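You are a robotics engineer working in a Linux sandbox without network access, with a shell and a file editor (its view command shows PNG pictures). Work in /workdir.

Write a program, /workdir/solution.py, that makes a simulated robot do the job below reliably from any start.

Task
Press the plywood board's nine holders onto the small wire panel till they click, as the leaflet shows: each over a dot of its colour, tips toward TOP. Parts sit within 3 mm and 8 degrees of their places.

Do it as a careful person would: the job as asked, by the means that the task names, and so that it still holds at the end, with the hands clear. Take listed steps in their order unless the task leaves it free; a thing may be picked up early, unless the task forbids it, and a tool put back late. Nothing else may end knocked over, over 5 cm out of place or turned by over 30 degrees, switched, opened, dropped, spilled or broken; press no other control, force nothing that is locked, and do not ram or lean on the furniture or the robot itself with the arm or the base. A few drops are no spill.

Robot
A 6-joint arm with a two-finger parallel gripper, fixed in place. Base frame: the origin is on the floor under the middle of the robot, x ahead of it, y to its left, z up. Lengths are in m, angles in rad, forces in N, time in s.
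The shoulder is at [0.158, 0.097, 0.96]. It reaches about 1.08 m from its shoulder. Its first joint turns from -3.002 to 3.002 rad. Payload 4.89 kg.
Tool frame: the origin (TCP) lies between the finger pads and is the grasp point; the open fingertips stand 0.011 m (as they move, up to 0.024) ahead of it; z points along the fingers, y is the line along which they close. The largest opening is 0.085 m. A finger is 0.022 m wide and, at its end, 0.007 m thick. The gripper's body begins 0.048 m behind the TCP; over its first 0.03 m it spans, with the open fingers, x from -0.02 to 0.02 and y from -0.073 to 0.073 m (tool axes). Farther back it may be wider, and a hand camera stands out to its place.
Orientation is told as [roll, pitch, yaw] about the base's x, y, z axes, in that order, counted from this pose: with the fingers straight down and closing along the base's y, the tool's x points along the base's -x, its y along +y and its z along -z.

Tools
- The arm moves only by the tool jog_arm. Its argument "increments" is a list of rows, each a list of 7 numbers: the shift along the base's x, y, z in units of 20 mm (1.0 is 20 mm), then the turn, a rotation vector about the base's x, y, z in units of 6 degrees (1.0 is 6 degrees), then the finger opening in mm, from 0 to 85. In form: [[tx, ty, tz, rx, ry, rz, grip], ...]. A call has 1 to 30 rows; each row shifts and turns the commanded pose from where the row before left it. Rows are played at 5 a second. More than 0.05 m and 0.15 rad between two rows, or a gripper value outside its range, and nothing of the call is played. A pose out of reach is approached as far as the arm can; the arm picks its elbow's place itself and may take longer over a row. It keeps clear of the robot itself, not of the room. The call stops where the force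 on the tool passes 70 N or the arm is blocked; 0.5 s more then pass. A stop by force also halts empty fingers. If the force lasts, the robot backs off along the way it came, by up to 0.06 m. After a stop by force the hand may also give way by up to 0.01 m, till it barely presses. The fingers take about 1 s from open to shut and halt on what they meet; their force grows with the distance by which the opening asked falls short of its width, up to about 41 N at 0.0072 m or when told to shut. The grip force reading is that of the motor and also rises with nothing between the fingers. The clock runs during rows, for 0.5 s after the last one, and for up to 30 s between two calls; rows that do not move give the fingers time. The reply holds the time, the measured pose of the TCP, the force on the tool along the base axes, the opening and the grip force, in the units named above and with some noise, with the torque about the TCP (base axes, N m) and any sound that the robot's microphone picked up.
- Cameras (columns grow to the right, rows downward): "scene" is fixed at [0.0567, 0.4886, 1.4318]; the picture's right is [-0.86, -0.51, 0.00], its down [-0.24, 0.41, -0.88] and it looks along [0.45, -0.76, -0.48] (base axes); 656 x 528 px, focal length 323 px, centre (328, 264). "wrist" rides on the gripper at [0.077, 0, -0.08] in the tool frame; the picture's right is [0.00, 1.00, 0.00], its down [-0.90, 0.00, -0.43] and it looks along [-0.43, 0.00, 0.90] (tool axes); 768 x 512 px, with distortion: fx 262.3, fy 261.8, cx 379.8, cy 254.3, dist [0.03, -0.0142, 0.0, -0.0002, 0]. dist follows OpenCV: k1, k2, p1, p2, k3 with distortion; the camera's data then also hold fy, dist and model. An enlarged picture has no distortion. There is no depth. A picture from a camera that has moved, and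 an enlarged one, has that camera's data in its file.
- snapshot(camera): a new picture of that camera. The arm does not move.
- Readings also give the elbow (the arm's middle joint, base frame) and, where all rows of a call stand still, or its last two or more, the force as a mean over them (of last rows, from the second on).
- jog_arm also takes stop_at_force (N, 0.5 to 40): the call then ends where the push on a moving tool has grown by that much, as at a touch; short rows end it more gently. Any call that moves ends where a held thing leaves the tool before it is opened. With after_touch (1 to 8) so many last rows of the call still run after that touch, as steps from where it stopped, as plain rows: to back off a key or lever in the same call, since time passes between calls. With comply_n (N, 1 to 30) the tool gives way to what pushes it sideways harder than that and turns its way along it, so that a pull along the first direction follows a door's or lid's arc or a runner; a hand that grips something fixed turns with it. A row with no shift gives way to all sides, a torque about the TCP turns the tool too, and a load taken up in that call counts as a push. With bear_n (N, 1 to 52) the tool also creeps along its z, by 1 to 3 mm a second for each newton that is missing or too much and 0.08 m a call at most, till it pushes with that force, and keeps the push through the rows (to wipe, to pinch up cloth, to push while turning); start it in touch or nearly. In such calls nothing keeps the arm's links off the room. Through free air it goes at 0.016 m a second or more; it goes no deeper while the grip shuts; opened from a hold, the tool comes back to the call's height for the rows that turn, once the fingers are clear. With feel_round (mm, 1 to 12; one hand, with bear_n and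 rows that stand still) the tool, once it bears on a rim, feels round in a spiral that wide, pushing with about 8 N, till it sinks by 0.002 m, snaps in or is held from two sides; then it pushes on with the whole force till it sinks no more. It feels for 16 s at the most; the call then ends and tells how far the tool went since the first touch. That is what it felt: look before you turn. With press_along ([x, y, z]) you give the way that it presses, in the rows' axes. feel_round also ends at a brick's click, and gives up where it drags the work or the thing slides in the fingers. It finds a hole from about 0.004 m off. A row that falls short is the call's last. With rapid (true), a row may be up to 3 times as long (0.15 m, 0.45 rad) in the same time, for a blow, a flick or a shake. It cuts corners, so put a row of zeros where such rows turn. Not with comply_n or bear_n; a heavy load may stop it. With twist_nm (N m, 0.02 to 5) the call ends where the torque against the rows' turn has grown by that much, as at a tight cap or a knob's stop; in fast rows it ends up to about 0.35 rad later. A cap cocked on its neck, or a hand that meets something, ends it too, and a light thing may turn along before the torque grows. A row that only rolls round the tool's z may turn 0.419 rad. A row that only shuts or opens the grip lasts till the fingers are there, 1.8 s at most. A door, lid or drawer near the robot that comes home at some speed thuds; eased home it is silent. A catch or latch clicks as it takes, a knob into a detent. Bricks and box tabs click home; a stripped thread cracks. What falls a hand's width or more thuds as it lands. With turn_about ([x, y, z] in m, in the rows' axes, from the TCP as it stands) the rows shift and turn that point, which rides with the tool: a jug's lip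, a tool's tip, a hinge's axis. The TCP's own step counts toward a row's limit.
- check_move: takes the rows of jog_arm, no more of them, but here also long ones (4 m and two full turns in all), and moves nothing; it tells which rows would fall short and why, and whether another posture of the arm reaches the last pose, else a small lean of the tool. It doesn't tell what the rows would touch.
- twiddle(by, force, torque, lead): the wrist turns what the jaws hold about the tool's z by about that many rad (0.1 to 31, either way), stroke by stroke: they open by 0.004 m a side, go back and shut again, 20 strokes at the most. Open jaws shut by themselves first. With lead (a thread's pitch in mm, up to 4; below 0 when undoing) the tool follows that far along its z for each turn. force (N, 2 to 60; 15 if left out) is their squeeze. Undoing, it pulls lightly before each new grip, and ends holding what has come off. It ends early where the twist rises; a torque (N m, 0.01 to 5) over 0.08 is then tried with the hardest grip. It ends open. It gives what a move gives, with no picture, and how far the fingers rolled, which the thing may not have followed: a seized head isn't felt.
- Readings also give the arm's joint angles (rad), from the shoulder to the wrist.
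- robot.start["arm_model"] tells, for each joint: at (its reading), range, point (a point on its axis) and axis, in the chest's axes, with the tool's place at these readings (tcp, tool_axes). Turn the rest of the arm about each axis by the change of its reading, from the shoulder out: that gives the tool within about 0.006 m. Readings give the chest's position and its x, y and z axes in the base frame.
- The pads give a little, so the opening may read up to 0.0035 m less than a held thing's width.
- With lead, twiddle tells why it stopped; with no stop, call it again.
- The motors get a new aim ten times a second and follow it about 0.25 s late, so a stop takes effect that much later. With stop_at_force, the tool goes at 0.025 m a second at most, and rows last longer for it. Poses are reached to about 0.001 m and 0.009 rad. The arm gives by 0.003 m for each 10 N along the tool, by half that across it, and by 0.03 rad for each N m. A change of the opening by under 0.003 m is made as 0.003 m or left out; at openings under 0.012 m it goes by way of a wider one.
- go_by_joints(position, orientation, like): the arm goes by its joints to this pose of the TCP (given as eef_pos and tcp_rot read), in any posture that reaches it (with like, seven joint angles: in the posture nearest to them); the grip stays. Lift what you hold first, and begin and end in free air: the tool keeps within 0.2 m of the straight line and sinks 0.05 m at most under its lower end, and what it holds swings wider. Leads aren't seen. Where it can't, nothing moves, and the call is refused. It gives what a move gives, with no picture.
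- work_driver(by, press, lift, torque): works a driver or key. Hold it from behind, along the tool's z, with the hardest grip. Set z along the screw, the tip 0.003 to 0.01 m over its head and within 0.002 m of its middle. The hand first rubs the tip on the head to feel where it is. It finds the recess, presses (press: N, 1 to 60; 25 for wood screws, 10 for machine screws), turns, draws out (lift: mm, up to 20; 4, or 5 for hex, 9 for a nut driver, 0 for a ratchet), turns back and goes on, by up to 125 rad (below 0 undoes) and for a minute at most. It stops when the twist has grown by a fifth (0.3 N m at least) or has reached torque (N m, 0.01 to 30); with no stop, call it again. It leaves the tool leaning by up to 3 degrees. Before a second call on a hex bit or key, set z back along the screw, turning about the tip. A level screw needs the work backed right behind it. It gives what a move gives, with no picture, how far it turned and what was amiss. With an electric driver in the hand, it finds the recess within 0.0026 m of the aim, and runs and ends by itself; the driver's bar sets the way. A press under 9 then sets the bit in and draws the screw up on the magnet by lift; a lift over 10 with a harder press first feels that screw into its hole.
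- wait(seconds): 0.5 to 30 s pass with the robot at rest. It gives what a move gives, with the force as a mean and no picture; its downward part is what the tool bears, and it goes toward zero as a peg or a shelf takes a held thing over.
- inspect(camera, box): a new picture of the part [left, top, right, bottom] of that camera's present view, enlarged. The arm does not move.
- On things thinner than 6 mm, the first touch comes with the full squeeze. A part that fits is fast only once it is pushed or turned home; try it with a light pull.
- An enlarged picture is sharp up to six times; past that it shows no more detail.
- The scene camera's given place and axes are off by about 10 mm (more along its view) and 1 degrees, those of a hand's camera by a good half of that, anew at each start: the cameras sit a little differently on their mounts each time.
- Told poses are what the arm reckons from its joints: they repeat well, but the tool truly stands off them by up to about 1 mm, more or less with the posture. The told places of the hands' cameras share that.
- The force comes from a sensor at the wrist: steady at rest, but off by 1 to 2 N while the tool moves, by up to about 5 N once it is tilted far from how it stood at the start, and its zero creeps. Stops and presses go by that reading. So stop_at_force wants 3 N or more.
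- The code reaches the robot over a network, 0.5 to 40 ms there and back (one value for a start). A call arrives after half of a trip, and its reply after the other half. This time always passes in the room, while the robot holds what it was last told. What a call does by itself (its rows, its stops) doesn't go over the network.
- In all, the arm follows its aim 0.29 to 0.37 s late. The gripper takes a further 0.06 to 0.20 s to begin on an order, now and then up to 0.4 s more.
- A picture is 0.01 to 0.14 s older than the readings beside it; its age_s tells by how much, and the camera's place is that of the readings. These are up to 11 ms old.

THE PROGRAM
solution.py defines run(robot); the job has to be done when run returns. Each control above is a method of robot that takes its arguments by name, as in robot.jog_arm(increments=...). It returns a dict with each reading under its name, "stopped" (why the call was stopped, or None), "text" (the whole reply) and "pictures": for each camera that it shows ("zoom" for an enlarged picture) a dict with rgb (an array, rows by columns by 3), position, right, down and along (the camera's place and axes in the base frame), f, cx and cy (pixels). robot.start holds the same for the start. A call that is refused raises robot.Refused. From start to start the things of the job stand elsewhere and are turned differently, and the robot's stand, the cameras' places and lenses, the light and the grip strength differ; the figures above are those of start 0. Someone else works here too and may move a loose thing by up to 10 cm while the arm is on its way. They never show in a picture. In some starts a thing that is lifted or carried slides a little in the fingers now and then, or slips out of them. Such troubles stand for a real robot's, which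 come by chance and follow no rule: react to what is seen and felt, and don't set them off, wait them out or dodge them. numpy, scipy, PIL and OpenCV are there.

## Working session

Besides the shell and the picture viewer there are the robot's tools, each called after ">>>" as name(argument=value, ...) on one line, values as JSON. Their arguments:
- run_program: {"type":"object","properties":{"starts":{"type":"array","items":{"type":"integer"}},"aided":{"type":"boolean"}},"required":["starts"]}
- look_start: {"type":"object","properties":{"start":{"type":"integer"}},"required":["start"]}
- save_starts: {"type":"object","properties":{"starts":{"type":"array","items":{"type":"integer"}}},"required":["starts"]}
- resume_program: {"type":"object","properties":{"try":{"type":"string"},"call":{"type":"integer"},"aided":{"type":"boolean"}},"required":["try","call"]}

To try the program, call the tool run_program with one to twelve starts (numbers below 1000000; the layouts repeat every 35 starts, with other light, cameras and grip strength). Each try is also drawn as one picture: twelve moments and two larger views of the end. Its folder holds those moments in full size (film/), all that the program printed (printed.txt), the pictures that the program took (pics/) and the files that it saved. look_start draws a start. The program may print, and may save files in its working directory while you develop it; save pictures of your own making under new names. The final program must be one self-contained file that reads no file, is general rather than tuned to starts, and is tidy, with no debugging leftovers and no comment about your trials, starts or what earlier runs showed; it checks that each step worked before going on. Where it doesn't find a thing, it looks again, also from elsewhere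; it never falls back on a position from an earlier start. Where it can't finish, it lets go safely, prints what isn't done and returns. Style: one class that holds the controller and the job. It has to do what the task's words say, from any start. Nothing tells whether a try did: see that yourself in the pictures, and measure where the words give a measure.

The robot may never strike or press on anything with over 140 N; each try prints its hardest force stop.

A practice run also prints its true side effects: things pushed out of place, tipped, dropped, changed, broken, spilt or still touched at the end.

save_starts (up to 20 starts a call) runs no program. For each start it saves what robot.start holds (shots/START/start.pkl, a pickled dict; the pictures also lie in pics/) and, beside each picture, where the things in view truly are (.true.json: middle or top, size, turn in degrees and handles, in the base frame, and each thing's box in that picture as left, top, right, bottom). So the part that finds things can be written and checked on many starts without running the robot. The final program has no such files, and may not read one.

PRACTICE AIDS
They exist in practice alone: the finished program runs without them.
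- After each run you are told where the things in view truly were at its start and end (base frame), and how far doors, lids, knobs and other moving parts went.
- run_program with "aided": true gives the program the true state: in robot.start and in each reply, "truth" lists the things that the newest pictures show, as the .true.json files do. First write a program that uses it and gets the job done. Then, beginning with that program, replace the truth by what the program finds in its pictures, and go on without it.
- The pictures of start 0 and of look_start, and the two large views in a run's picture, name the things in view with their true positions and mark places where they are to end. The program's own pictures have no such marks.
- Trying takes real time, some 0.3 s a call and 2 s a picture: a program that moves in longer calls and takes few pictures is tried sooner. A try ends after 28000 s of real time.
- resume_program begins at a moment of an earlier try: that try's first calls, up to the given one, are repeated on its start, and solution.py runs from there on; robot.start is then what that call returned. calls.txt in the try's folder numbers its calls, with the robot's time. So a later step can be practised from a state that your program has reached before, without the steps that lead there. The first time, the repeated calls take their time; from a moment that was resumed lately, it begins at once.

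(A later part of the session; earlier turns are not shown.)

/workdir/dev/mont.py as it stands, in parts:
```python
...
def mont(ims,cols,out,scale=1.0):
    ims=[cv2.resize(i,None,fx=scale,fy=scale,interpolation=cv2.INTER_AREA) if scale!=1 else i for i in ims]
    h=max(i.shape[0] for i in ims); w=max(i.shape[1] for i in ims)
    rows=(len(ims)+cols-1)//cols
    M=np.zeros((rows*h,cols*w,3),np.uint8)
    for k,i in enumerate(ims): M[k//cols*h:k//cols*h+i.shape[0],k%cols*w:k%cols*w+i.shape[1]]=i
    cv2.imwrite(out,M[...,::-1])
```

```bash
cd /workdir && cat dev/src/70_control.py dev/src/75_plan.py
```

```text
# ---------------------------------------------------------------- the controller and the job

class Setback(Exception):
    """A step did not go as planned."""


class PanelFitter:
    """Moves the arm, keeps track of the things on the desk, and fits the holders."""

    def __init__(self, robot):
        self.robot = robot
        self.arm = arm_measures(robot.start)
        self.note(robot.start)
        self.opening = WIDE_OPEN
        self.lens = robot.start["pictures"]["wrist"]
        self.mount = inverse(self.pose) @ self.camera_pose(self.lens)
        self.mount_error = np.eye(4)
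        self.board = None
        self.relief = None
        self.clutter = np.zeros((0, 3))
        self.wood = None
        self.loose = []
        self.seated = {}
        self.poor_spots = []
        self.held = None

    # ------------------------------------------------------------ moving

    def note(self, reply):
        """Keep the readings of a reply."""
        self.reply = reply
        self.pose = frame(reply["eef_pos"], Rotation.from_euler("xyz", reply["tcp_rot"]).as_matrix() @ HAND_DOWN)
        self.gap = reply["finger_gap"]

    def play(self, poses, opening=None, **options):
        """Send the tool through these poses, one row each; return why it stopped, if it did."""
        self.opening = self.opening if opening is None else float(np.clip(opening, 0, WIDE_OPEN))
        rows = []
        for before, after in zip([self.pose, *poses], poses):
            shift, twist = difference(before, after)
            rows.append([*map(float, shift / (20 * MM)), *map(float, twist / (6 * DEG)), self.opening / MM])
        for first in range(0, len(rows), 30):
            self.note(self.robot.jog_arm(increments=rows[first:first + 30], **options))
            if self.reply["stopped"]:
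                return self.reply["stopped"]
        return None

    def slide(self, offset, step=10 * MM, opening=None, **options):
        """Shift the tool along a straight line."""
        count = max(1, int(np.ceil(np.linalg.norm(offset) / step)))
        return self.play(shifted(self.pose, np.outer(np.arange(1, count + 1) / count, offset)), opening, **options)

    def settle(self, goal):
        """Take out what is left of the error after a move in free air."""
        for _ in range(2):
            shift, twist = difference(self.pose, goal)
            if np.linalg.norm(shift) > 0.15 * MM or np.linalg.norm(twist) > 0.15 * DEG:
                self.play([*glide(self.arm, self.pose, goal, 5 * MM, 0.05), goal, goal])

    def feel_to(self, position, force=4.0):
        """Go straight toward a position until something is touched; return how far short the tool ended."""
        self.slide(position - self.pose[:3, 3], step=3 * MM, stop_at_force=force)
        return np.linalg.norm(position - self.pose[:3, 3])

    def set_fingers(self, opening):
        self.play([self.pose] * 3, opening)

    def clearance(self, poses, opening, terrain=None):
        """For each pose: 0 if it is out of reach or hits something, else 1 to 3 by the fingers' room."""
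        terrain = terrain or self.relief
        reachable, _, arm_points = posture(self.arm, poses)
        grade = np.where(reachable, 3, 0)
        if terrain is None:
            return grade
        to_board = inverse(self.board)
        local, opening = to_board @ poses, np.broadcast_to(opening, len(poses))
        checks = [(terrain.arm, lambda k: apply(to_board, arm_points[k])),
                  (terrain.links, lambda k: apply(local[k], on_both_fingers(LINK_POINTS, opening[k]))),
                  (terrain.body, lambda k: apply(local[k], BODY_POINTS))]
        for field, points in checks:
            left = np.flatnonzero(grade)
            grade[left[headroom(field, points(left)).min(1) < 0]] = 0
        left = np.flatnonzero(grade)
        fingers = apply(local[left], on_both_fingers(FINGER_POINTS, opening[left]))
        grade[left] = sum(headroom(field, fingers).min(1) > 0 for field in terrain.fingers)
        return grade

    def route(self, goal):
        """Rows of a free way to the goal, going higher or nearer the robot if need be; or None."""
        step, turn_step = (25 * MM, 0.11) if self.held else (42 * MM, 0.135)
        inward = -unit((self.pose[:3, 3] + goal[:3, 3] - 2 * self.arm.shoulder) * [1, 1, 0])
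        level = max(self.pose[2, 3], goal[2, 3])
        ways = [[goal]]
        for back, rise in ((0, 0), (0, 0.03), (0, 0.07), (0.06, 0.05), (0.06, 0.12), (0.15, 0.1), (0.2, 0.25)):
            ways.append([shifted(end, inward * back + UP * (level + rise - end[2, 3]))
                         for end in (self.pose, goal)] + [goal])
        for stops in ways:
            legs = list(zip([self.pose, *stops], stops))
            dense = np.concatenate([glide(self.arm, a, b, 8 * MM, 0.06) for a, b in legs])
            away = np.minimum(*(np.linalg.norm(dense[:, :3, 3] - end[:3, 3], axis=1) for end in (self.pose, goal)))
            lowered = shifted(dense, -UP * np.minimum(away / 2, 12 * MM)[:, None])
            free = self.clearance(lowered, max(self.opening, self.gap)) > 0
            if self.held and self.relief:
                carried = apply(inverse(self.board) @ lowered @ self.held.in_hand, self.held.shape.corners)
                free &= headroom(self.relief.links, carried).min(1) > 0
            if free.all() and posture(self.arm, dense)[0].all():
                rows = [row for a, b in legs for row in (*glide(self.arm, a, b, step, turn_step), b)]
                return rows[:-1]
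        return None

    def travel(self, goal):
        """Go to a pose in free air."""
        rows = self.route(goal)
        if rows is None:
            raise Setback("no free way")
        stopped = self.play(rows)
        shift, twist = difference(self.pose, goal)
        if stopped or np.linalg.norm(shift) > 4 * MM or np.linalg.norm(twist) > 2 * DEG:
            raise Setback(f"the arm fell short: {stopped}")

    # ------------------------------------------------------------ looking

    @staticmethod
    def camera_pose(picture):
        axes = np.array([picture["right"], picture["down"], picture["along"]]).T
        return frame(picture["position"], Rotation.from_matrix(axes).as_matrix())

    def picture(self, target=None, zoom=1.0):
        """A view from the hand camera, enlarged around the target."""
        size = np.array(self.lens["rgb"].shape[1::-1])
        middle = size / 2
        if target is not None:
            camera = Record(pose=self.pose @ self.mount @ self.mount_error, focal=self.lens["f"],
                            centre=np.array([self.lens["cx"], self.lens["cy"]]))
            middle = np.clip(project(camera, target)[0], size / zoom / 2, size - size / zoom / 2)
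        area = [int(round(v)) for v in (*(middle - size / zoom / 2), *(middle + size / zoom / 2))]
        shot = self.robot.inspect(camera="wrist", box=area)["pictures"]["zoom"]
        told = self.camera_pose(shot)
        return Record(rgb=np.asarray(shot["rgb"])[..., :3], told=told, pose=told @ self.mount_error,
                      focal=shot["f"], centre=np.array([shot["cx"], shot["cy"]]) - 0.5,
                      tool=self.pose, gap=self.gap)

    def go_to_view(self, target, offset, raised=10 * DEG, rolls=np.arange(-180, 180, 15) * DEG):
        """Bring the camera to target + offset, or as near to that as it can go.

        The target appears `raised` above the picture's middle, where no finger hides it.
        """
        inward = -unit((target - self.arm.shoulder) * [1, 1, 0])
        distance, poses, costs = np.linalg.norm(offset), [], []
        for back, more in grid(np.arange(0, 0.9, 0.1), [0.0, 0.15, 0.3]):
            away = unit(offset / distance + back * inward + more * UP)
            right = unit(np.cross(self.board[:3, 0] * -1.0, away))
            right = np.cross(away, right)
            axes = np.stack([right, np.cross(-away, right), -away], -1)
            cameras = frame(target + away * distance * (1 + more), axes) @ spin(rolls)
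            poses.append(cameras @ frame(axes=turn([-raised, 0, 0])) @ inverse(self.mount @ self.mount_error))
            costs.append(np.full(len(rolls), 8 * back + 10 * more))
        poses, costs = np.concatenate(poses), np.concatenate(costs)
        costs += 0.5 * np.linalg.norm(posture(self.arm, poses)[1] - posture(self.arm, self.pose)[1], axis=1)
        costs[self.clearance(shifted(poses, -15 * MM * UP), self.opening) * posture(self.arm, poses)[0] == 0] = np.inf
        for k in np.argsort(costs)[:8]:
            if np.isfinite(costs[k]) and self.route(poses[k]) is not None:
                return self.travel(poses[k])
        raise Setback("no place to look from")

    def on_board(self, x, y, z=0.0):
        return apply(self.board, np.array([[x, y, z]]))[0]

    def look_from(self, target, offset, zoom, **options):
        """A view of the target from an offset along the board's axes."""
        self.go_to_view(target, self.board[:3, :3] @ offset, **options)
        return self.picture(target, zoom)

    # ------------------------------------------------------------ getting to know the desk

    def find_board(self):
        """Pan the raised hand until its camera sees the panel."""
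        outward = self.pose[:3, 3] - self.arm.shoulder
        heading = np.arctan2(outward[1], outward[0])
        self.travel(shifted(self.pose, UP * max(0.0, 0.33 - outward[2])))
        for radius, pan in ((r, p) for r in (0.5, 0.62) for p in (0, -35, 35, -70, 70, -105, 105)):
            try:
                self.travel(frame(self.arm.shoulder) @ spin(heading + pan * DEG)
                            @ frame([radius, 0.0, 0.35], turn([0, -10 * DEG, 0]) @ HAND_DOWN))
            except Setback:
                continue
            self.board = find_panel(self.picture())
            if self.board is not None:
                return
        raise Setback("the wire panel is nowhere to be seen")

    def calibrate_camera(self):
        """Look at the dots from several sides to learn the camera's true mount and the board's pose."""
        sightings = []
        for offset, roll in (((0, -0.06, 0.24), 0), ((-0.14, -0.06, 0.21), -60), ((0, -0.16, 0.2), 0),
                             ((0.12, -0.08, 0.22), 60), ((0.1, -0.04, 0.23), 0), ((-0.1, -0.1, 0.22), 0)):
            try:
                view = self.look_from(self.on_board(0, 0), offset, 2, rolls=(roll + np.arange(-30, 31, 15)) * DEG)
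            except Setback:
                continue
            board = find_panel(view)
            if board is not None:
                sightings.append((view, *dot_centres(view, board)))
        if sum(len(places) >= 5 for _, places, _ in sightings) < 3:
            raise Setback("the panel's dots can't be made out")
        self.mount_error, self.board, _ = calibrate(sightings, self.board)
        for view, _, _ in sightings:
            view.pose = view.told @ self.mount_error
        sightings = [(view, *dot_centres(view, self.board)) for view, _, _ in sightings]
        self.mount_error, self.board, _ = calibrate(sightings, self.board)
        self.wood = wood_tint([view for view, _, _ in sightings], self.board)

    def side_by_side(self, x):
        """Three views of the desk from high up, for depth."""
        views = [self.look_from(self.on_board(x, 0.12), [0, -0.3, 0.42], 1, rolls=np.array([0, -10, 10]) * DEG)]
        for _ in range(2):
            self.slide(self.pose[:3, 1] * 35 * MM, step=35 * MM)
            views.append(self.picture())
        return views

    def learn_desk(self):
        """Find the board, calibrate the camera, and map what stands around the board."""
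        self.find_board()
        triples = [self.side_by_side(x) for x in (0.28, -0.2)]
        self.relief = relief(np.vstack([BOARD_POINTS, *(tall_things(views, self.board) for views in triples)]))
        self.calibrate_camera()
        for view in sum(triples, []):
            view.pose = view.told @ self.mount_error
        self.clutter = np.vstack([tall_things(views, self.board) for views in triples])
        self.relief = self.terrain()
        views = self.survey()
        self.clutter = np.vstack([self.clutter, low_things(views, self.board, self.loose)])
        self.relief = self.terrain()

    # ------------------------------------------------------------ keeping track of the holders

    def neighbours(self, holder=None):
        """All known holders but this one."""
        return [other for other in [*self.loose, *self.seated.values()] if other is not holder]

    def terrain(self, without=None):
        """The relief of the board, the things around it and the holders."""
        to_board = inverse(self.board)
        holders = [apply(to_board @ other.pose, other.shape.surface) for other in self.neighbours(without)]
        return relief(np.vstack([BOARD_POINTS, self.clutter, *holders]))

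    def sorted_view(self, target, zoom):
        view = self.picture(target, zoom)
        sort_pixels(view, self.board, self.wood)
        return view

    def views_from(self, stations, zoom, **options):
        """Views from those of the (target, offset) stations that the camera can get to."""
        views = []
        for target, offset in stations:
            try:
                self.go_to_view(target, self.board[:3, :3] @ offset, **options)
                views.append(self.sorted_view(target, zoom))
            except Setback:
                continue
        return views

    def missing(self, colour):
        return sum(step[0] == colour for step in LEAFLET) - sum(h.colour == colour for h in self.neighbours())

    def take_stock(self, found):
        """Add holders to the loose ones, but no more of a colour than the leaflet has."""
        for holder in sorted(found, key=lambda h: -h.score):
            if self.missing(holder.colour) > 0:
                self.loose.append(holder)
        self.relief = self.terrain()

    def survey(self):
        """Look over the whole board for the loose holders; look closer at doubtful ones if some are missing."""
        stations = [(x, 0.09) for x in (-0.3, -0.1, 0.1, 0.28)] + [(x, -0.14) for x in (0.33, 0.1, -0.1, -0.33)]
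        views = self.views_from([(self.on_board(0.85 * x, 0.02), [0.15 * x, y - 0.02, 0.26]) for x, y in stations],
                                1.5, raised=20 * DEG, rolls=np.r_[-10:11:10, 170:191:10] * DEG)
        found, doubtful = find_holders(views, self.board, SEARCH_AREA, list(self.seated.values()))
        self.loose = []
        self.take_stock(found)
        places = [middle_of(h.shape, h.pose) for h in doubtful]
        outside = np.maximum(abs(apply(inverse(self.board), np.reshape(places, (-1, 3)))[:, :2]) - [0.32, 0.13], 0)
        for k in np.argsort([10 * gap.max() - h.score for gap, h in zip(outside, doubtful)])[:12]:
            if self.missing(doubtful[k].colour) > 0 and outside[k].max() < 0.08:
                self.look_closely(places[k])
        return views

    def look_closely(self, place):
        """Renew what is known of the loose holders around a place."""
        offsets = [(0.1, -0.07, 0.15), (-0.11, -0.04, 0.15), (0, 0.03, 0.19)]
        views = self.views_from([(place, offset) for offset in offsets], 2.6, raised=14 * DEG)
        centre = apply(inverse(self.board), place[None])[0, :2]

        def near(holder):
            return np.linalg.norm(middle_of(holder.shape, holder.pose) - place) < 50 * MM

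        self.loose = [holder for holder in self.loose if not near(holder)]
        found = find_holders(views, self.board, centre + [[-0.075], [0.075]], self.neighbours())[0]
        for holder in list(self.loose):
            if any(distance_to(holder, middle_of(new.shape, new.pose)) < 6 * MM and new.colour == holder.colour
                   for new in found):
                self.loose = [other for other in self.loose if other is not holder]
        self.take_stock(found)


    # ------------------------------------------------------------ choosing grips and places

    def entry(self, poses, widths, openings, terrain):
        """How freely the open hand comes to each pose along its axis, shuts and rises: 0 (not at all) to 3."""
        widths, openings = (np.broadcast_to(values, len(poses)) for values in (widths, openings))
        grade = np.full(len(poses), 3)
        checks = [(poses, openings), (poses, widths), (shifted(poses, HOVER * UP), widths)]
        checks += [(backed_off(poses, back), openings) for back in (5 * MM, 12 * MM, 22 * MM, HOVER)]
        for trial, opening in checks:
            left = np.flatnonzero(grade)
            grade[left] = np.minimum(grade[left], self.clearance(trial[left], opening[left], terrain))
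        return grade

    def seat_poses(self, step):
        """The poses in which a step's holder may sit on its crossing."""
        turns = [0.0, np.pi] if holder_shape(LEAFLET[step][0]).symmetric else [0.0]
        return self.board @ frame(DOTS[step] + SEAT_HEIGHT * UP) @ spin(np.array(turns))

    def set_down_pose(self, holder, rest, grip, width, terrain):
        """A roomy place on the plywood to put the holder down in a resting pose, or None."""
        spots, room = free_spots(terrain)
        upright = rest[2, 2] > 0.9
        here, robot = apply(inverse(self.board), np.array([holder.pose[:3, 3], self.arm.shoulder]))
        way = np.linalg.norm((spots - here)[:, :2], axis=1)
        cost = (way / 0.2 - np.minimum(room, 45 * MM) / (12 * MM) + np.linalg.norm(spots - robot, axis=1) / 0.25
                + sum(np.linalg.norm(spots - spot, axis=1) < 25 * MM for spot in self.poor_spots))
        chosen = [k for k in np.argsort(cost) if room[k] > (20 * MM if upright else holder.shape.height / 2 + 6 * MM)][:40]
        if not chosen:
            return None
        swings = np.arange(-165, 181, 15) * DEG if upright else np.arange(-30, 31, 15) * DEG
        index, swing = grid(chosen, swings).T
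        index = index.astype(int)
        toward_robot = np.arctan2(*(robot - spots[index]).T[1::-1])
        centred = shifted(rest, -middle_of(holder.shape, rest) * [1, 1, 0])
        places = self.board @ frame(spots[index]) @ spin(toward_robot + swing) @ centred
        grade = self.entry(places @ grip, width, width + FINGER_ROOM, terrain)
        effort = np.linalg.norm(posture(self.arm, places @ grip)[1] - posture(self.arm, holder.pose @ grip)[1], axis=1)
        cost = np.where(grade >= 2, cost[index] + 0.2 * effort + (3 - grade) + (0 if upright else abs(swing)), np.inf)
        return places[cost.argmin()] if np.isfinite(cost.min()) else None

    def purposes(self, holder, step, terrain):
        """What can be done with the holder: for each purpose its resting pose and every grip's cost."""
        table = grip_table(holder.colour)
        options = []
        for k, rest in enumerate(holder.shape.rests):
            placed = rest @ table.poses
            fits = (lean(placed) < 61 * DEG) & (hand_height(placed, table.widths + FINGER_ROOM) > 0)
            cost = (1.0 if k == 0 else 3.2 + 3 * len(self.poor_spots) + (rest[2, 2] > 0.15)) + 0.3 * (lean(placed) / (45 * DEG)) ** 2
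            options.append((rest, np.where(fits, cost, np.inf)))
        if step is not None:
            aside = np.linalg.norm(table.poses[:, :2, 3], axis=1)
            straight = np.flatnonzero((lean(table.poses) < 11 * DEG) & (aside < 5 * MM) & (table.marks > 0.45))
            widths, cost = table.widths[straight], np.full(len(table.poses), np.inf)
            grade = np.max([self.entry(seat @ table.poses[straight], widths, widths + FINGER_ROOM, terrain)
                            for seat in self.seat_poses(step)], axis=0)
            tip_height = table.poses[straight, 2, 3] - tip_reach(widths)
            cost[straight] = np.where(grade >= 2, 3 * lean(table.poses[straight]) + aside[straight] / (12 * MM)
                                      + tip_height / (40 * MM) + 0.3 * (3 - grade) - 1.5, np.inf)
            options.append((None, cost))
        return options

    def plan(self, holder, step=None):
        """The best next move for a holder: onto the step's crossing, else upright, else laid handily."""
        terrain, table = self.terrain(holder), grip_table(holder.colour)
        picks = holder.pose @ table.poses
        usable = np.flatnonzero(lean(picks) < 61 * DEG)
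        tips = apply(inverse(self.board) @ picks[usable], on_both_fingers(TIP_POINTS, table.widths[usable] + 4 * MM))
        usable = usable[(headroom(terrain.fingers[0], tips).min(1) > 0) & posture(self.arm, picks[usable])[0]]
        options = self.purposes(holder, step, terrain)
        costs = np.array([cost[usable] for _, cost in options])
        purpose = costs.argmin(0)
        cost = costs.min(0) + 2 * (1 - table.marks[usable]) + 0.3 * (lean(picks[usable]) / (45 * DEG)) ** 2
        order = np.argsort(cost)[:np.isfinite(cost).sum()]
        moves = []
        for batch in np.array_split(order, len(order) // 400 + 1):
            if not len(batch) or (len(moves) > 20 and sorted(move[0] for move in moves)[20] < cost[batch[0]]):
                break
            widths = table.widths[usable[batch]]
            for room, penalty in ((FINGER_ROOM, 0.0), (4.5 * MM, 0.4)):
                grade = self.entry(picks[usable[batch]], widths, np.maximum(widths + room, 13 * MM), terrain)
                moves += [(cost[k] + penalty + (0, 1.2, 0.3, 0)[g], k, room) for k, g in zip(batch, grade) if g]
        tried = set()
        for total, k, room in sorted(moves):
            rest, grip, width = options[purpose[k]][0], table.poses[usable[k]], table.widths[usable[k]]
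            kind = (purpose[k], *np.round(grip[:3, :3], 2).ravel())
            if kind in tried or len(tried) > 25:
                continue
            tried.add(kind)
            if rest is None:
                seats = self.seat_poses(step)
                grade = self.entry(seats @ grip, width, width + FINGER_ROOM, terrain)
                place = seats[np.argmax(grade - abs(posture(self.arm, seats @ grip)[1][:, 3]) / 10)]
            else:
                place = self.set_down_pose(holder, rest, grip, width, terrain)
            if place is not None:
                return Record(holder=holder, grip=grip, width=width, opening=max(width + room, 13 * MM), place=place,
                              seats=rest is None, cost=total, mark=table.marks[usable[k]])
        return None
```

```bash
cd /workdir && cat dev/src/80_actions.py dev/x_debug.py dev/x_try1.py dev/build.py dev/load.py; ls runs/009_start3
```

```text
    # ------------------------------------------------------------ handling a holder

    def sight(self, shape, pose, others, starts=np.zeros((1, 6))):
        """Where one enlarged picture shows a holder that is expected at a pose, and how clearly."""
        centre = middle_of(shape, pose)
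        distance = np.linalg.norm((self.pose @ self.mount)[:3, 3] - centre)
        view = self.sorted_view(centre, float(np.clip(distance / (shape.height + 25 * MM) * 1.7, 2, 4.5)))
        ray = unit(centre - view.pose[:3, 3])
        stiffness = np.diag([0.05, 0.05, 0.05, 2e-4, 2e-4, 2e-4])
        stiffness[:3, :3] += 8 * np.outer(ray, ray)
        fits = [snap_to_edges(shape, start, [view], self.board, others, np.array([2.5, 1.8, 1.2, 0.8, 0.8]) * MM, stiffness)
                for start in nudged(pose, centre, starts)]
        self.last_view = view
        return max(fits, key=lambda fit: fit[1])

    def pick_up(self, move):
        """Take a loose holder with the planned grip and lift it."""
        holder = move.holder
        depth = tip_reach(move.width) - apply(inverse(move.grip), holder.shape.corners)[:, 2].min()
        move.back = max(HOVER, depth + 15 * MM)
        self.set_fingers(move.opening)
        self.travel(backed_off(holder.pose @ move.grip, move.back))
        seen, support = self.sight(holder.shape, holder.pose, self.neighbours(holder))
        if support < 0.5:
            raise Setback(f"the {NAMES[holder.colour]} is no longer where it was")
        holder.pose = shifted(holder.pose, middle_of(holder.shape, seen) - middle_of(holder.shape, holder.pose))
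        goal = holder.pose @ move.grip
        self.settle(backed_off(goal, move.back))
        if self.feel_to(goal[:3, 3]) > 2 * MM:
            self.withdraw(move)
            raise Setback("the fingers met something on their way")
        self.set_fingers(0)
        if not -4.5 * MM < self.gap - move.width < 2 * MM:
            self.set_fingers(move.opening)
            self.withdraw(move)
            raise Setback(f"the grip on the {NAMES[holder.colour]} failed")
        holder.in_hand = inverse(move.grip)
        self.held, self.loose = holder, [other for other in self.loose if other is not holder]
        self.relief = self.terrain()
        self.slide(HOVER * UP, step=6 * MM)

    def withdraw(self, move):
        self.slide(-move.back * self.pose[:3, 2], step=6 * MM)

    def check_grip(self):
        """Measure how the holder sits in the fingers."""
        seen, support = self.sight(self.held.shape, self.pose @ self.held.in_hand, [])
        self.held.in_hand = inverse(self.pose) @ seen

    def put_down(self, move):
        """Set the held holder on the plywood and let go."""
        holder = self.held
        self.travel(shifted(move.place @ inverse(holder.in_hand), HOVER * UP))
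        self.check_grip()
        goal = move.place @ inverse(holder.in_hand)
        self.settle(shifted(goal, HOVER * UP))
        self.feel_to(goal[:3, 3] - 2 * MM * UP, 3.0)
        holder.pose = self.pose @ holder.in_hand
        self.set_fingers(move.width + FINGER_ROOM)
        self.held = None
        self.loose.append(holder)
        self.withdraw(move)
        self.relief = self.terrain()
import pickle,time,functools
np.set_printoptions(precision=2,suppress=True,linewidth=200)
DBG=Record(n=0,ims=[])
def _mm(f,p): return (apply(inverse(f.board),np.reshape(p,(1,3)))[0]*1e3).round(1)
def _tell(f,m):
    if m is None: return 'NONE'
    h=m.holder; kind='SEAT' if m.seats else 'stand' if m.place[2,2]>.9 else 'lay'
    return '%s %s%s c%.2f m%.2f ax%s w%.0f o%.0f lean %d>%d'%(kind,h.colour,_mm(f,middle_of(h.shape,h.pose)),m.cost,m.mark,'xyz'[abs(m.grip[:3,1]).argmax()],m.width*1e3,m.opening*1e3,np.degrees(lean(h.pose@m.grip)),np.degrees(lean(m.place@m.grip)))+(' tip%.1f'%((m.grip[2,3]-tip_reach(m.width))*1e3) if m.seats else ' at%s'%_mm(f,m.place[:3,3])[:2].astype(int))
def _wrap(name,after):
    g=getattr(PanelFitter,name)
    def w(self,*a,**k):
        r=g(self,*a,**k); after(self,r,*a,**k); return r
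    setattr(PanelFitter,name,w)
def _save(f,v,shape,pose,tag):
    im=v.rgb.copy()
    for u in project(v,visible_edges(shape,pose,v,f.board,[])[0])[0]: cv2.circle(im,tuple((u*16).astype(int)),16,(255,0,255),-1,shift=4)
    cv2.imwrite('d%03d_%s.jpg'%(DBG.n,tag),im[...,::-1]); DBG.n+=1
def _sight(f,r,shape,pose,*a,**k):
    R=f.pose[:3,:3]; d=(middle_of(shape,r[0])-middle_of(shape,pose))@R*1e3; w=np.degrees(difference(pose,r[0])[1]@R)
    print('   sight#%d %s sup %.2f d'%(DBG.n,'held' if f.held else 'free',r[1]),d.round(1),w.round(1),'gap %.1f'%(f.gap*1e3)); _save(f,f.last_view,shape,r[0],'sight')
_wrap('sight',_sight)
_wrap('plan',lambda f,r,*a,**k: print('  t%.0f'%f.reply['clock'],_tell(f,r)))
_wrap('feel_to',lambda f,r,p,*a,**k: print('   feel short %.1f'%(r*1e3),((f.pose[:3,3]-p)*1e3).round(1),'F',np.round(f.reply['wrist_force'],1),'stop' if f.reply['stopped'] else ''))
def run(robot):
    f=PanelFitter(robot); f.learn_desk()
    print([(h.colour,round(h.score,2)) for h in f.loose])
    for step in (0,1):
        c=LEAFLET[step][0]; f.poor_spots=[]
        for n in range(4):
            h=[h for h in f.loose if h.colour==c][0]; f.look_closely(middle_of(h.shape,h.pose)); h=[h for h in f.loose if h.colour==c][0]
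            m=f.plan(h,step); f.pick_up(m)
            if m.seats: break
            f.put_down(m)
            if m.place[2,2]<.9: f.poor_spots.append(_mm(f,m.place[:3,3])/1e3)
        f.travel(shifted(m.place@inverse(h.in_hand),HOVER*UP)); f.check_grip()
        goal=m.place@inverse(h.in_hand); f.settle(shifted(goal,HOVER*UP))
        f.feel_to(goal[:3,3]-2*MM*UP)
        for k in range(24):
            f.play([shifted(f.pose,-0.7*MM*UP)]*3)
            r=f.reply; print('    z',_mm(f,(f.pose@h.in_hand)[:3,3])-DOTS[step]*1e3,'F',np.round(r['wrist_force'],1),'gap %.1f'%(f.gap*1e3),{k:r[k] for k in r if 'sound' in k or 'hear' in k})
            if 'click' in r['text'] or r['stopped']: print(r['text']); print([k for k in r]); break
        for k in range(6):
            f.play([shifted(f.pose,(3 if k<3 else 1.5)*MM*UP)]*3); r=f.reply; print('    up',_mm(f,(f.pose@h.in_hand)[:3,3])-DOTS[step]*1e3,'F',np.round(r['wrist_force'],1))
            if r['wrist_force'][2]<-2: break
        f.set_fingers(m.width+FINGER_ROOM); f.held=None; h.pose=m.place; f.seated[step]=h; f.withdraw(m); f.relief=f.terrain()
        f.sight(h.shape,h.pose,[])
import glob,sys
src=''.join(open(f).read() for f in sorted(glob.glob('/workdir/dev/src/*.py')))
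open('/workdir/dev/sol.py','w').write(src)
for extra in sys.argv[1:]: src+='\n\n'+open(extra).read()
open('/workdir/solution.py','w').write(src)
import sys; sys.path.insert(0,'/workdir/dev')
from sol import *
from mont import *
import glob,time
def load(i):
    return pickle.load(open(sorted(glob.glob(f'/workdir/runs/*_start{i}/data.pkl'))[-1],'rb'))
COL={v:k for k,v in NAMES.items()}
np.set_printoptions(precision=2,suppress=True,linewidth=200)
def overlay(v,hs,board,size=240,others=()):
    im=v.rgb.copy()
    for h in hs:
        for u in project(v,visible_edges(h.shape,h.pose,v,board,others)[0])[0]: cv2.circle(im,tuple((u*16).astype(int)),12,(255,0,255) if h.colour!='orange' else (0,255,255),-1,shift=4)
    if size is None: return im
    c=project(v,apply(hs[0].pose,hs[0].shape.middle[None])[0])[0]
    return cv2.getRectSubPix(im,(size,size),tuple(map(float,c)))
def offline(i):
    R=pickle.load(open('/tmp/fits0.pkl','rb'))+pickle.load(open('/tmp/fits6.pkl','rb'))
    D=load(i); f=PanelFitter.__new__(PanelFitter); f.arm=D['arm']; f.board=D['board']; f.seated={}; f.poor_spots=[]; f.held=None
    f.clutter=np.vstack(pickle.load(open(f'/tmp/clutter{i}.pkl','rb'))); f.loose=[Record(colour=c,shape=holder_shape(c),pose=p) for j,c,p in R if j==i]
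    f.relief=f.terrain(); return f
def tell(f,m):
    if m is None: return 'NONE'
    h=m.holder; kind='SEAT' if m.seats else 'stand' if m.place[2,2]>.9 else 'lay'
    return '%s c%.2f m%.2f ax%s w%.0f o%.0f lean %d>%d'%(kind,m.cost,m.mark,'xyz'[abs(m.grip[:3,1]).argmax()],m.width*1e3,m.opening*1e3,np.degrees(lean(h.pose@m.grip)),np.degrees(lean(m.place@m.grip)))+(' tip%.1f'%((m.grip[2,3]-tip_reach(m.width))*1e3) if m.seats else ' at%s'%(apply(inverse(f.board),m.place[None,:3,3])[0,:2]*1e3).astype(int))
calls.txt
d000_sight.jpg
d001_sight.jpg
d002_sight.jpg
d003_sight.jpg
d004_sight.jpg
d005_sight.jpg
d006_sight.jpg
d007_sight.jpg
d008_sight.jpg
d009_sight.jpg
film
film.png
pics
printed.txt
solution.py
```

```bash
cd /workdir && cat runs/009_start3/printed.txt | head -120; cat dev/mont.py; wc -l runs/009_start3/calls.txt; tail -5 runs/009_start3/calls.txt
```

```text
[('blue', np.float64(1.58)), ('blue', np.float64(1.57)), ('white', np.float64(1.53)), ('green', np.float64(1.53)), ('white', np.float64(1.5)), ('green', np.float64(1.48)), ('orange', np.float64(1.43)), ('white', np.float64(1.42)), ('black', np.float64(1.4))]
  t83 lay black[-247.8   -7.1    7.9] c3.27 m0.97 axx w24 o33 lean 0>0 at[-244  -14]
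   sight#0 free sup 0.80 d [-0.8  0.1 -0.4] [-0.2 -0.3  0.5] gap 33.1
   feel short 0.3 [-0.1  0.3 -0. ] F [-0.3  0.2  0.8] 
   sight#1 held sup 0.73 d [ 0.  -0.1  0.1] [-0.2 -0.1  0.3] gap 23.9
   feel short 1.4 [-0.3 -0.5  1.2] F [-0.5  0.6  1.5] 
  t128 stand black[-239.9  -26.8    8.3] c2.10 m0.78 axx w24 o33 lean 30>59 at[-230  -36]
   sight#2 free sup 0.88 d [-0.4 -0.2 -0.1] [ 0.4 -0.4 -0.3] gap 33.1
   feel short 1.6 [ 0.3  0.6 -1.4] F [-0.6 -0.3  0.1] 
   sight#3 held sup 0.89 d [-1.1  0.3 -0.8] [ 0.2  1.1 -0.3] gap 23.9
   feel short 1.5 [-0.1 -0.8  1.2] F [ 1.7 -0.4  3.7] stop
  t167 SEAT black[-229.5  -36.1   11.4] c-1.24 m0.99 axy w18 o27 lean 0>0 tip9.5
   sight#4 free sup 0.90 d [-0.6  0.2 -0.3] [-0.1 -4.3  0.1] gap 27.2
   feel short 0.8 [ 0.5 -0.5  0.2] F [-0.2  0.5  0.5] 
   sight#5 held sup 0.96 d [0.8 0.5 0.7] [-0.3 -0.8  0.2] gap 18.0
   feel short 2.4 [-0.1 -0.2  2.4] F [-0.2  0.5  1.8] stop
    z [ 0.5 -0.3  3.3] F [-0.2  0.4  3.2] gap 18.0 {}
    z [ 0.5 -0.3  3.3] F [-0.1  0.3  3.7] gap 18.0 {}
    z [ 0.5 -0.2  3.2] F [-0.4  0.4  5.3] gap 18.0 {}
    z [0.3 0.  3.2] F [-0.6  0.8  7.2] gap 18.0 {}
    z [0.3 0.  3.2] F [-0.5  0.5  7.3] gap 18.0 {}
    z [0.3 0.  3.2] F [-1.5  0.5  9. ] gap 18.0 {}
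    z [0.3 0.  3.2] F [-1.7  0.2 10.9] gap 18.0 {}
    z [0.3 0.  3.2] F [-1.7  0.6 10.6] gap 18.0 {}
    z [0.3 0.  3.1] F [-2.1  0.5 12.7] gap 18.0 {}
    z [0.3 0.  3.1] F [-2.8  0.3 14.5] gap 18.0 {}
    z [0.3 0.  3.1] F [-3.   0.3 14.3] gap 18.0 {}
    z [0.3 0.  3.1] F [-3.1  0.4 16. ] gap 18.0 {}
    z [0.4 0.  3.1] F [-3.6  0.2 18.3] gap 18.0 {}
    z [0.3 0.  3. ] F [-4.   0.1 20. ] gap 18.0 {}
    z [0.3 0.  3. ] F [-4.2  0.4 19.8] gap 18.0 {}
    z [0.3 0.  3. ] F [-4.4  0.4 21.4] gap 18.0 {}
    z [0.3 0.1 3. ] F [-4.8  0.4 23.5] gap 18.0 {}
    z [0.3 0.1 3. ] F [-5.   0.3 23.2] gap 18.0 {}
    z [0.3 0.1 2.9] F [-5.8  0.1 25.3] gap 18.0 {}
    z [0.3 0.1 2.9] F [-5.7  0.5 27.3] gap 18.0 {}
    z [0.3 0.1 2.9] F [-5.9  0.6 27. ] gap 18.0 {}
    z [0.4 0.1 2.7] F [-6.2  0.3 28.8] gap 18.0 {}
    z [ 0.2 -0.3  2.1] F [-7.   0.3 28.9] gap 18.0 {'heard': 'snap'}
    z [ 0.2 -0.3  2.1] F [-7.2  0.  28.8] gap 18.0 {}
    up [ 0.2 -0.3  2.1] F [-5.4 -0.1 24.7]
    up [ 0.1 -0.3  2.1] F [-4.2  0.2 19.5]
    up [ 0.1 -0.2  2.1] F [-3.1 -0.1 14. ]
    up [ 0.1 -0.2  2.1] F [-2.2  0.2 10.2]
    up [ 0.1 -0.2  2.1] F [-2.   0.3  8.6]
    up [ 0.1 -0.2  2.1] F [-1.3  0.3  4.7]
   sight#6 free sup 0.96 d [0.7 0.2 0.5] [-0.3  1.2 -0.2] gap 27.2
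  t241 SEAT orange[200.1  55.8  21.8] c-1.02 m0.91 axx w28 o37 lean 0>0 tip12.0
   sight#7 free sup 0.83 d [-0.4 -0.3 -0.1] [0.4 0.6 0.3] gap 37.3
   feel short 1.2 [-0.5  0.4 -1. ] F [-0.7  0.5  0.9] 
   sight#8 held sup 0.89 d [-1.   0.1 -0.8] [ 0.1  0.6 -0. ] gap 28.1
   feel short 2.9 [-0.4  0.1  2.9] F [-0.2  0.6  1.8] stop
    z [ 0.  -0.5  3.8] F [-0.2  0.5  3.6] gap 28.1 {}
    z [ 0.  -0.5  3.8] F [0.1 1.  3.3] gap 28.1 {}
    z [ 0.  -0.3  3.8] F [-0.5  0.7  5.4] gap 28.1 {}
    z [ 0.  -0.2  3.7] F [-0.4  0.8  6.8] gap 28.1 {}
    z [ 0.  -0.1  3.7] F [-0.3  0.7  7.2] gap 28.1 {}
    z [0.1 0.1 3.7] F [-0.9  0.8  8.8] gap 28.1 {}
    z [0.1 0.2 3.6] F [-1.7  0.8 11. ] gap 28.1 {}
    z [0.1 0.2 3.6] F [-1.7  0.6 10.7] gap 28.1 {}
    z [0.  0.  3.6] F [ 0.1  0.5 12.5] gap 28.1 {}
    z [0.1 0.1 3.6] F [-2.4  0.7 14.1] gap 28.1 {}
    z [0.1 0.1 3.6] F [-2.   0.8 14.3] gap 28.1 {}
    z [0.1 0.1 3.5] F [-0.4  0.6 15.7] gap 28.1 {}
    z [0.2 0.  2.3] F [-1.1  0.7 16.3] gap 28.1 {'heard': 'snap'}
    z [0.2 0.  2.3] F [-2.   0.7 18.4] gap 28.1 {}
    z [0.2 0.  2.3] F [-2.1  0.6 17.9] gap 28.1 {}
    z [0.2 0.  2.3] F [-2.2  0.7 20. ] gap 28.1 {}
    z [0.2 0.  2.3] F [-2.6  1.  21.4] gap 28.1 {}
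    z [0.2 0.  2.3] F [-2.7  0.8 21.7] gap 28.1 {}
    z [0.2 0.1 2.3] F [-3.2  0.6 23.5] gap 28.1 {}
    z [0.2 0.2 2.3] F [-3.4  0.9 25.3] gap 28.1 {}
    z [0.2 0.2 2.3] F [-3.5  0.7 25.3] gap 28.1 {}
    z [0.2 0.2 2.3] F [-3.9  0.9 26.9] gap 28.1 {}
    z [0.2 0.2 2.3] F [-4.   0.9 28.8] gap 28.1 {}
    z [0.2 0.2 2.3] F [-4.7  0.8 30.8] gap 28.1 {}
    up [0.2 0.2 2.3] F [-3.7  0.6 24.7]
    up [0.2 0.2 2.3] F [-2.7  0.9 19.8]
    up [0.2 0.3 2.3] F [-1.7  0.5 14.1]
    up [0.2 0.3 2.3] F [-1.3  0.8 10.5]
    up [0.2 0.3 2.3] F [-0.8  0.5  8.6]
    up [0.2 0.2 2.3] F [0.7 0.3 5.1]
   sight#9 free sup 0.83 d [ 0.4 -0.2  0.4] [-0.   0.2  0.1] gap 36.7
import cv2,numpy as np,pickle
def pic(path):
    r=pickle.load(open(path,'rb')); return list(r['pictures'].values())[0]
def mont(ims,cols,out,scale=1.0):
    ims=[cv2.resize(i,None,fx=scale,fy=scale,interpolation=cv2.INTER_AREA) if scale!=1 else i for i in ims]
    h=max(i.shape[0] for i in ims); w=max(i.shape[1] for i in ims)
    rows=(len(ims)+cols-1)//cols
    M=np.zeros((rows*h,cols*w,3),np.uint8)
    for k,i in enumerate(ims): M[k//cols*h:k//cols*h+i.shape[0],k%cols*w:k%cols*w+i.shape[1]]=i
    cv2.imwrite(out,M[...,::-1])
190 runs/009_start3/calls.txt
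186 303.9 s jog_arm
187 305.1 s jog_arm
188 307.2 s jog_arm
189 309.6 s jog_arm
190 309.8 s inspect
```

View /workdir/runs/009_start3/film.png

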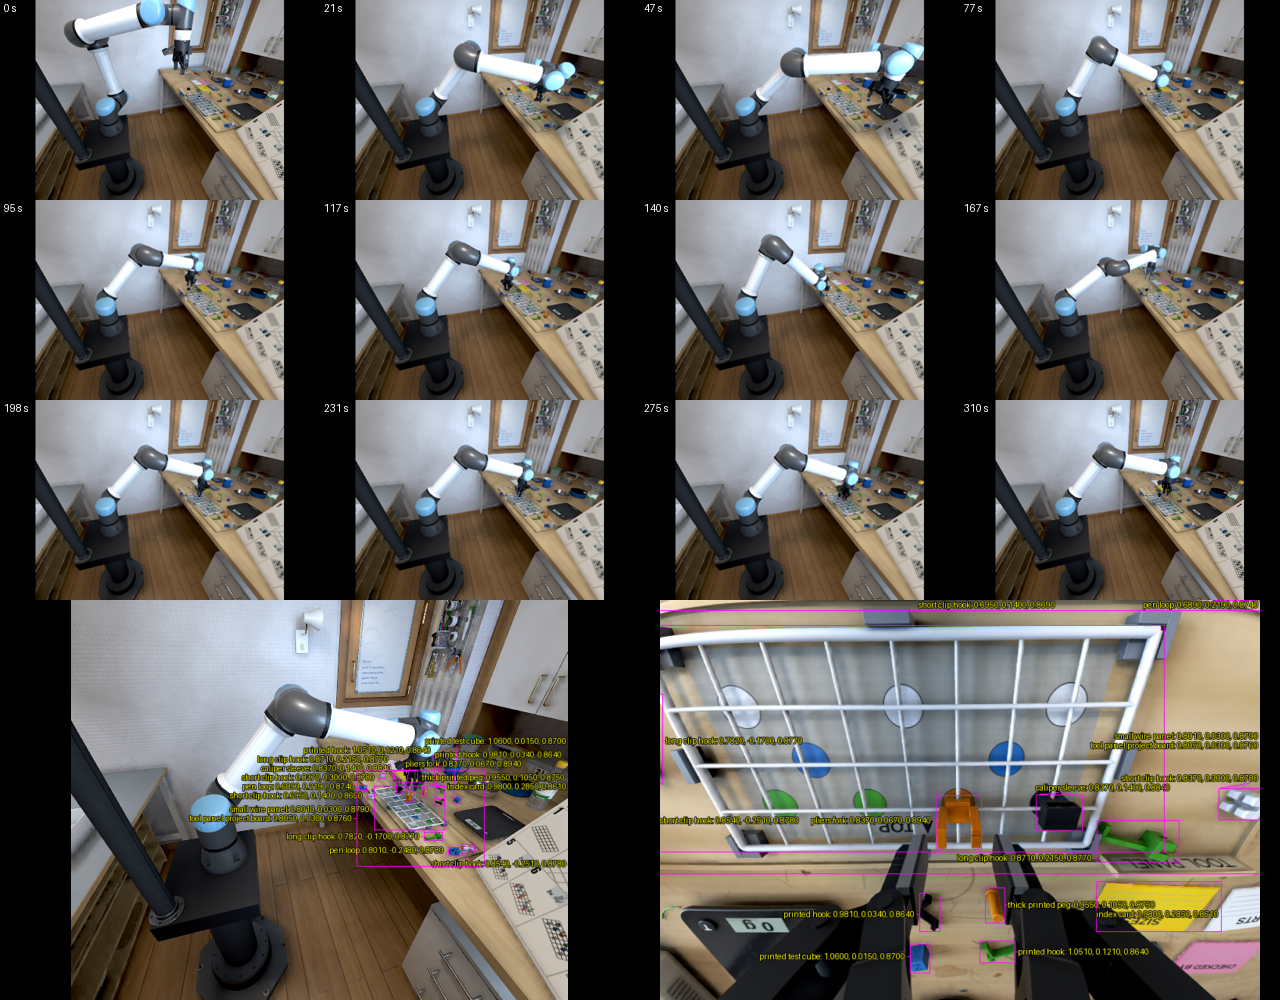

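```bash
cd /workdir && python3 -c "
import sys; sys.path.insert(0,'dev')
from mont import *
import glob
ims=[cv2.imread(f)[...,::-1] for f in sorted(glob.glob('runs/009_start3/d0*.jpg'))]
print([i.shape for i in ims])
mont(ims,4,'v/m.png',0.5)
"; head -60 runs/009_start3/calls.txt | tr '\n' ';'
```

```text
[(512, 768, 3), (512, 768, 3), (512, 768, 3), (512, 768, 3), (512, 768, 3), (512, 768, 3), (512, 768, 3), (512, 768, 3), (512, 768, 3), (512, 768, 3)]
1 1.1 s jog_arm;2 2.1 s jog_arm;3 2.1 s inspect;4 4.0 s jog_arm;5 4.0 s inspect;6 4.9 s jog_arm;7 4.9 s inspect;8 5.7 s jog_arm;9 5.7 s inspect;10 8.7 s jog_arm;11 8.7 s inspect;12 9.6 s jog_arm;13 9.6 s inspect;14 10.6 s jog_arm;15 10.6 s inspect;16 14.1 s jog_arm;17 14.1 s inspect;18 16.5 s jog_arm;19 16.5 s inspect;20 18.7 s jog_arm;21 18.7 s inspect;22 21.5 s jog_arm;23 21.5 s inspect;24 22.7 s jog_arm;25 22.7 s inspect;26 26.0 s jog_arm;27 26.0 s inspect;28 33.0 s jog_arm;29 33.0 s inspect;30 35.5 s jog_arm;31 35.5 s inspect;32 42.2 s jog_arm;33 45.9 s jog_arm;34 45.9 s inspect;35 47.4 s jog_arm;36 47.4 s inspect;37 50.1 s jog_arm;38 50.1 s inspect;39 51.9 s jog_arm;40 51.9 s inspect;41 53.7 s jog_arm;42 53.7 s inspect;43 58.8 s jog_arm;44 58.8 s inspect;45 77.2 s jog_arm;46 77.2 s inspect;47 80.1 s jog_arm;48 80.1 s inspect;49 83.1 s jog_arm;50 83.2 s inspect;51 89.2 s jog_arm;52 93.3 s jog_arm;53 93.3 s inspect;54 94.6 s jog_arm;55 95.8 s jog_arm;56 98.8 s jog_arm;57 100.6 s jog_arm;58 102.7 s jog_arm;59 109.1 s jog_arm;60 109.1 s inspect;
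```

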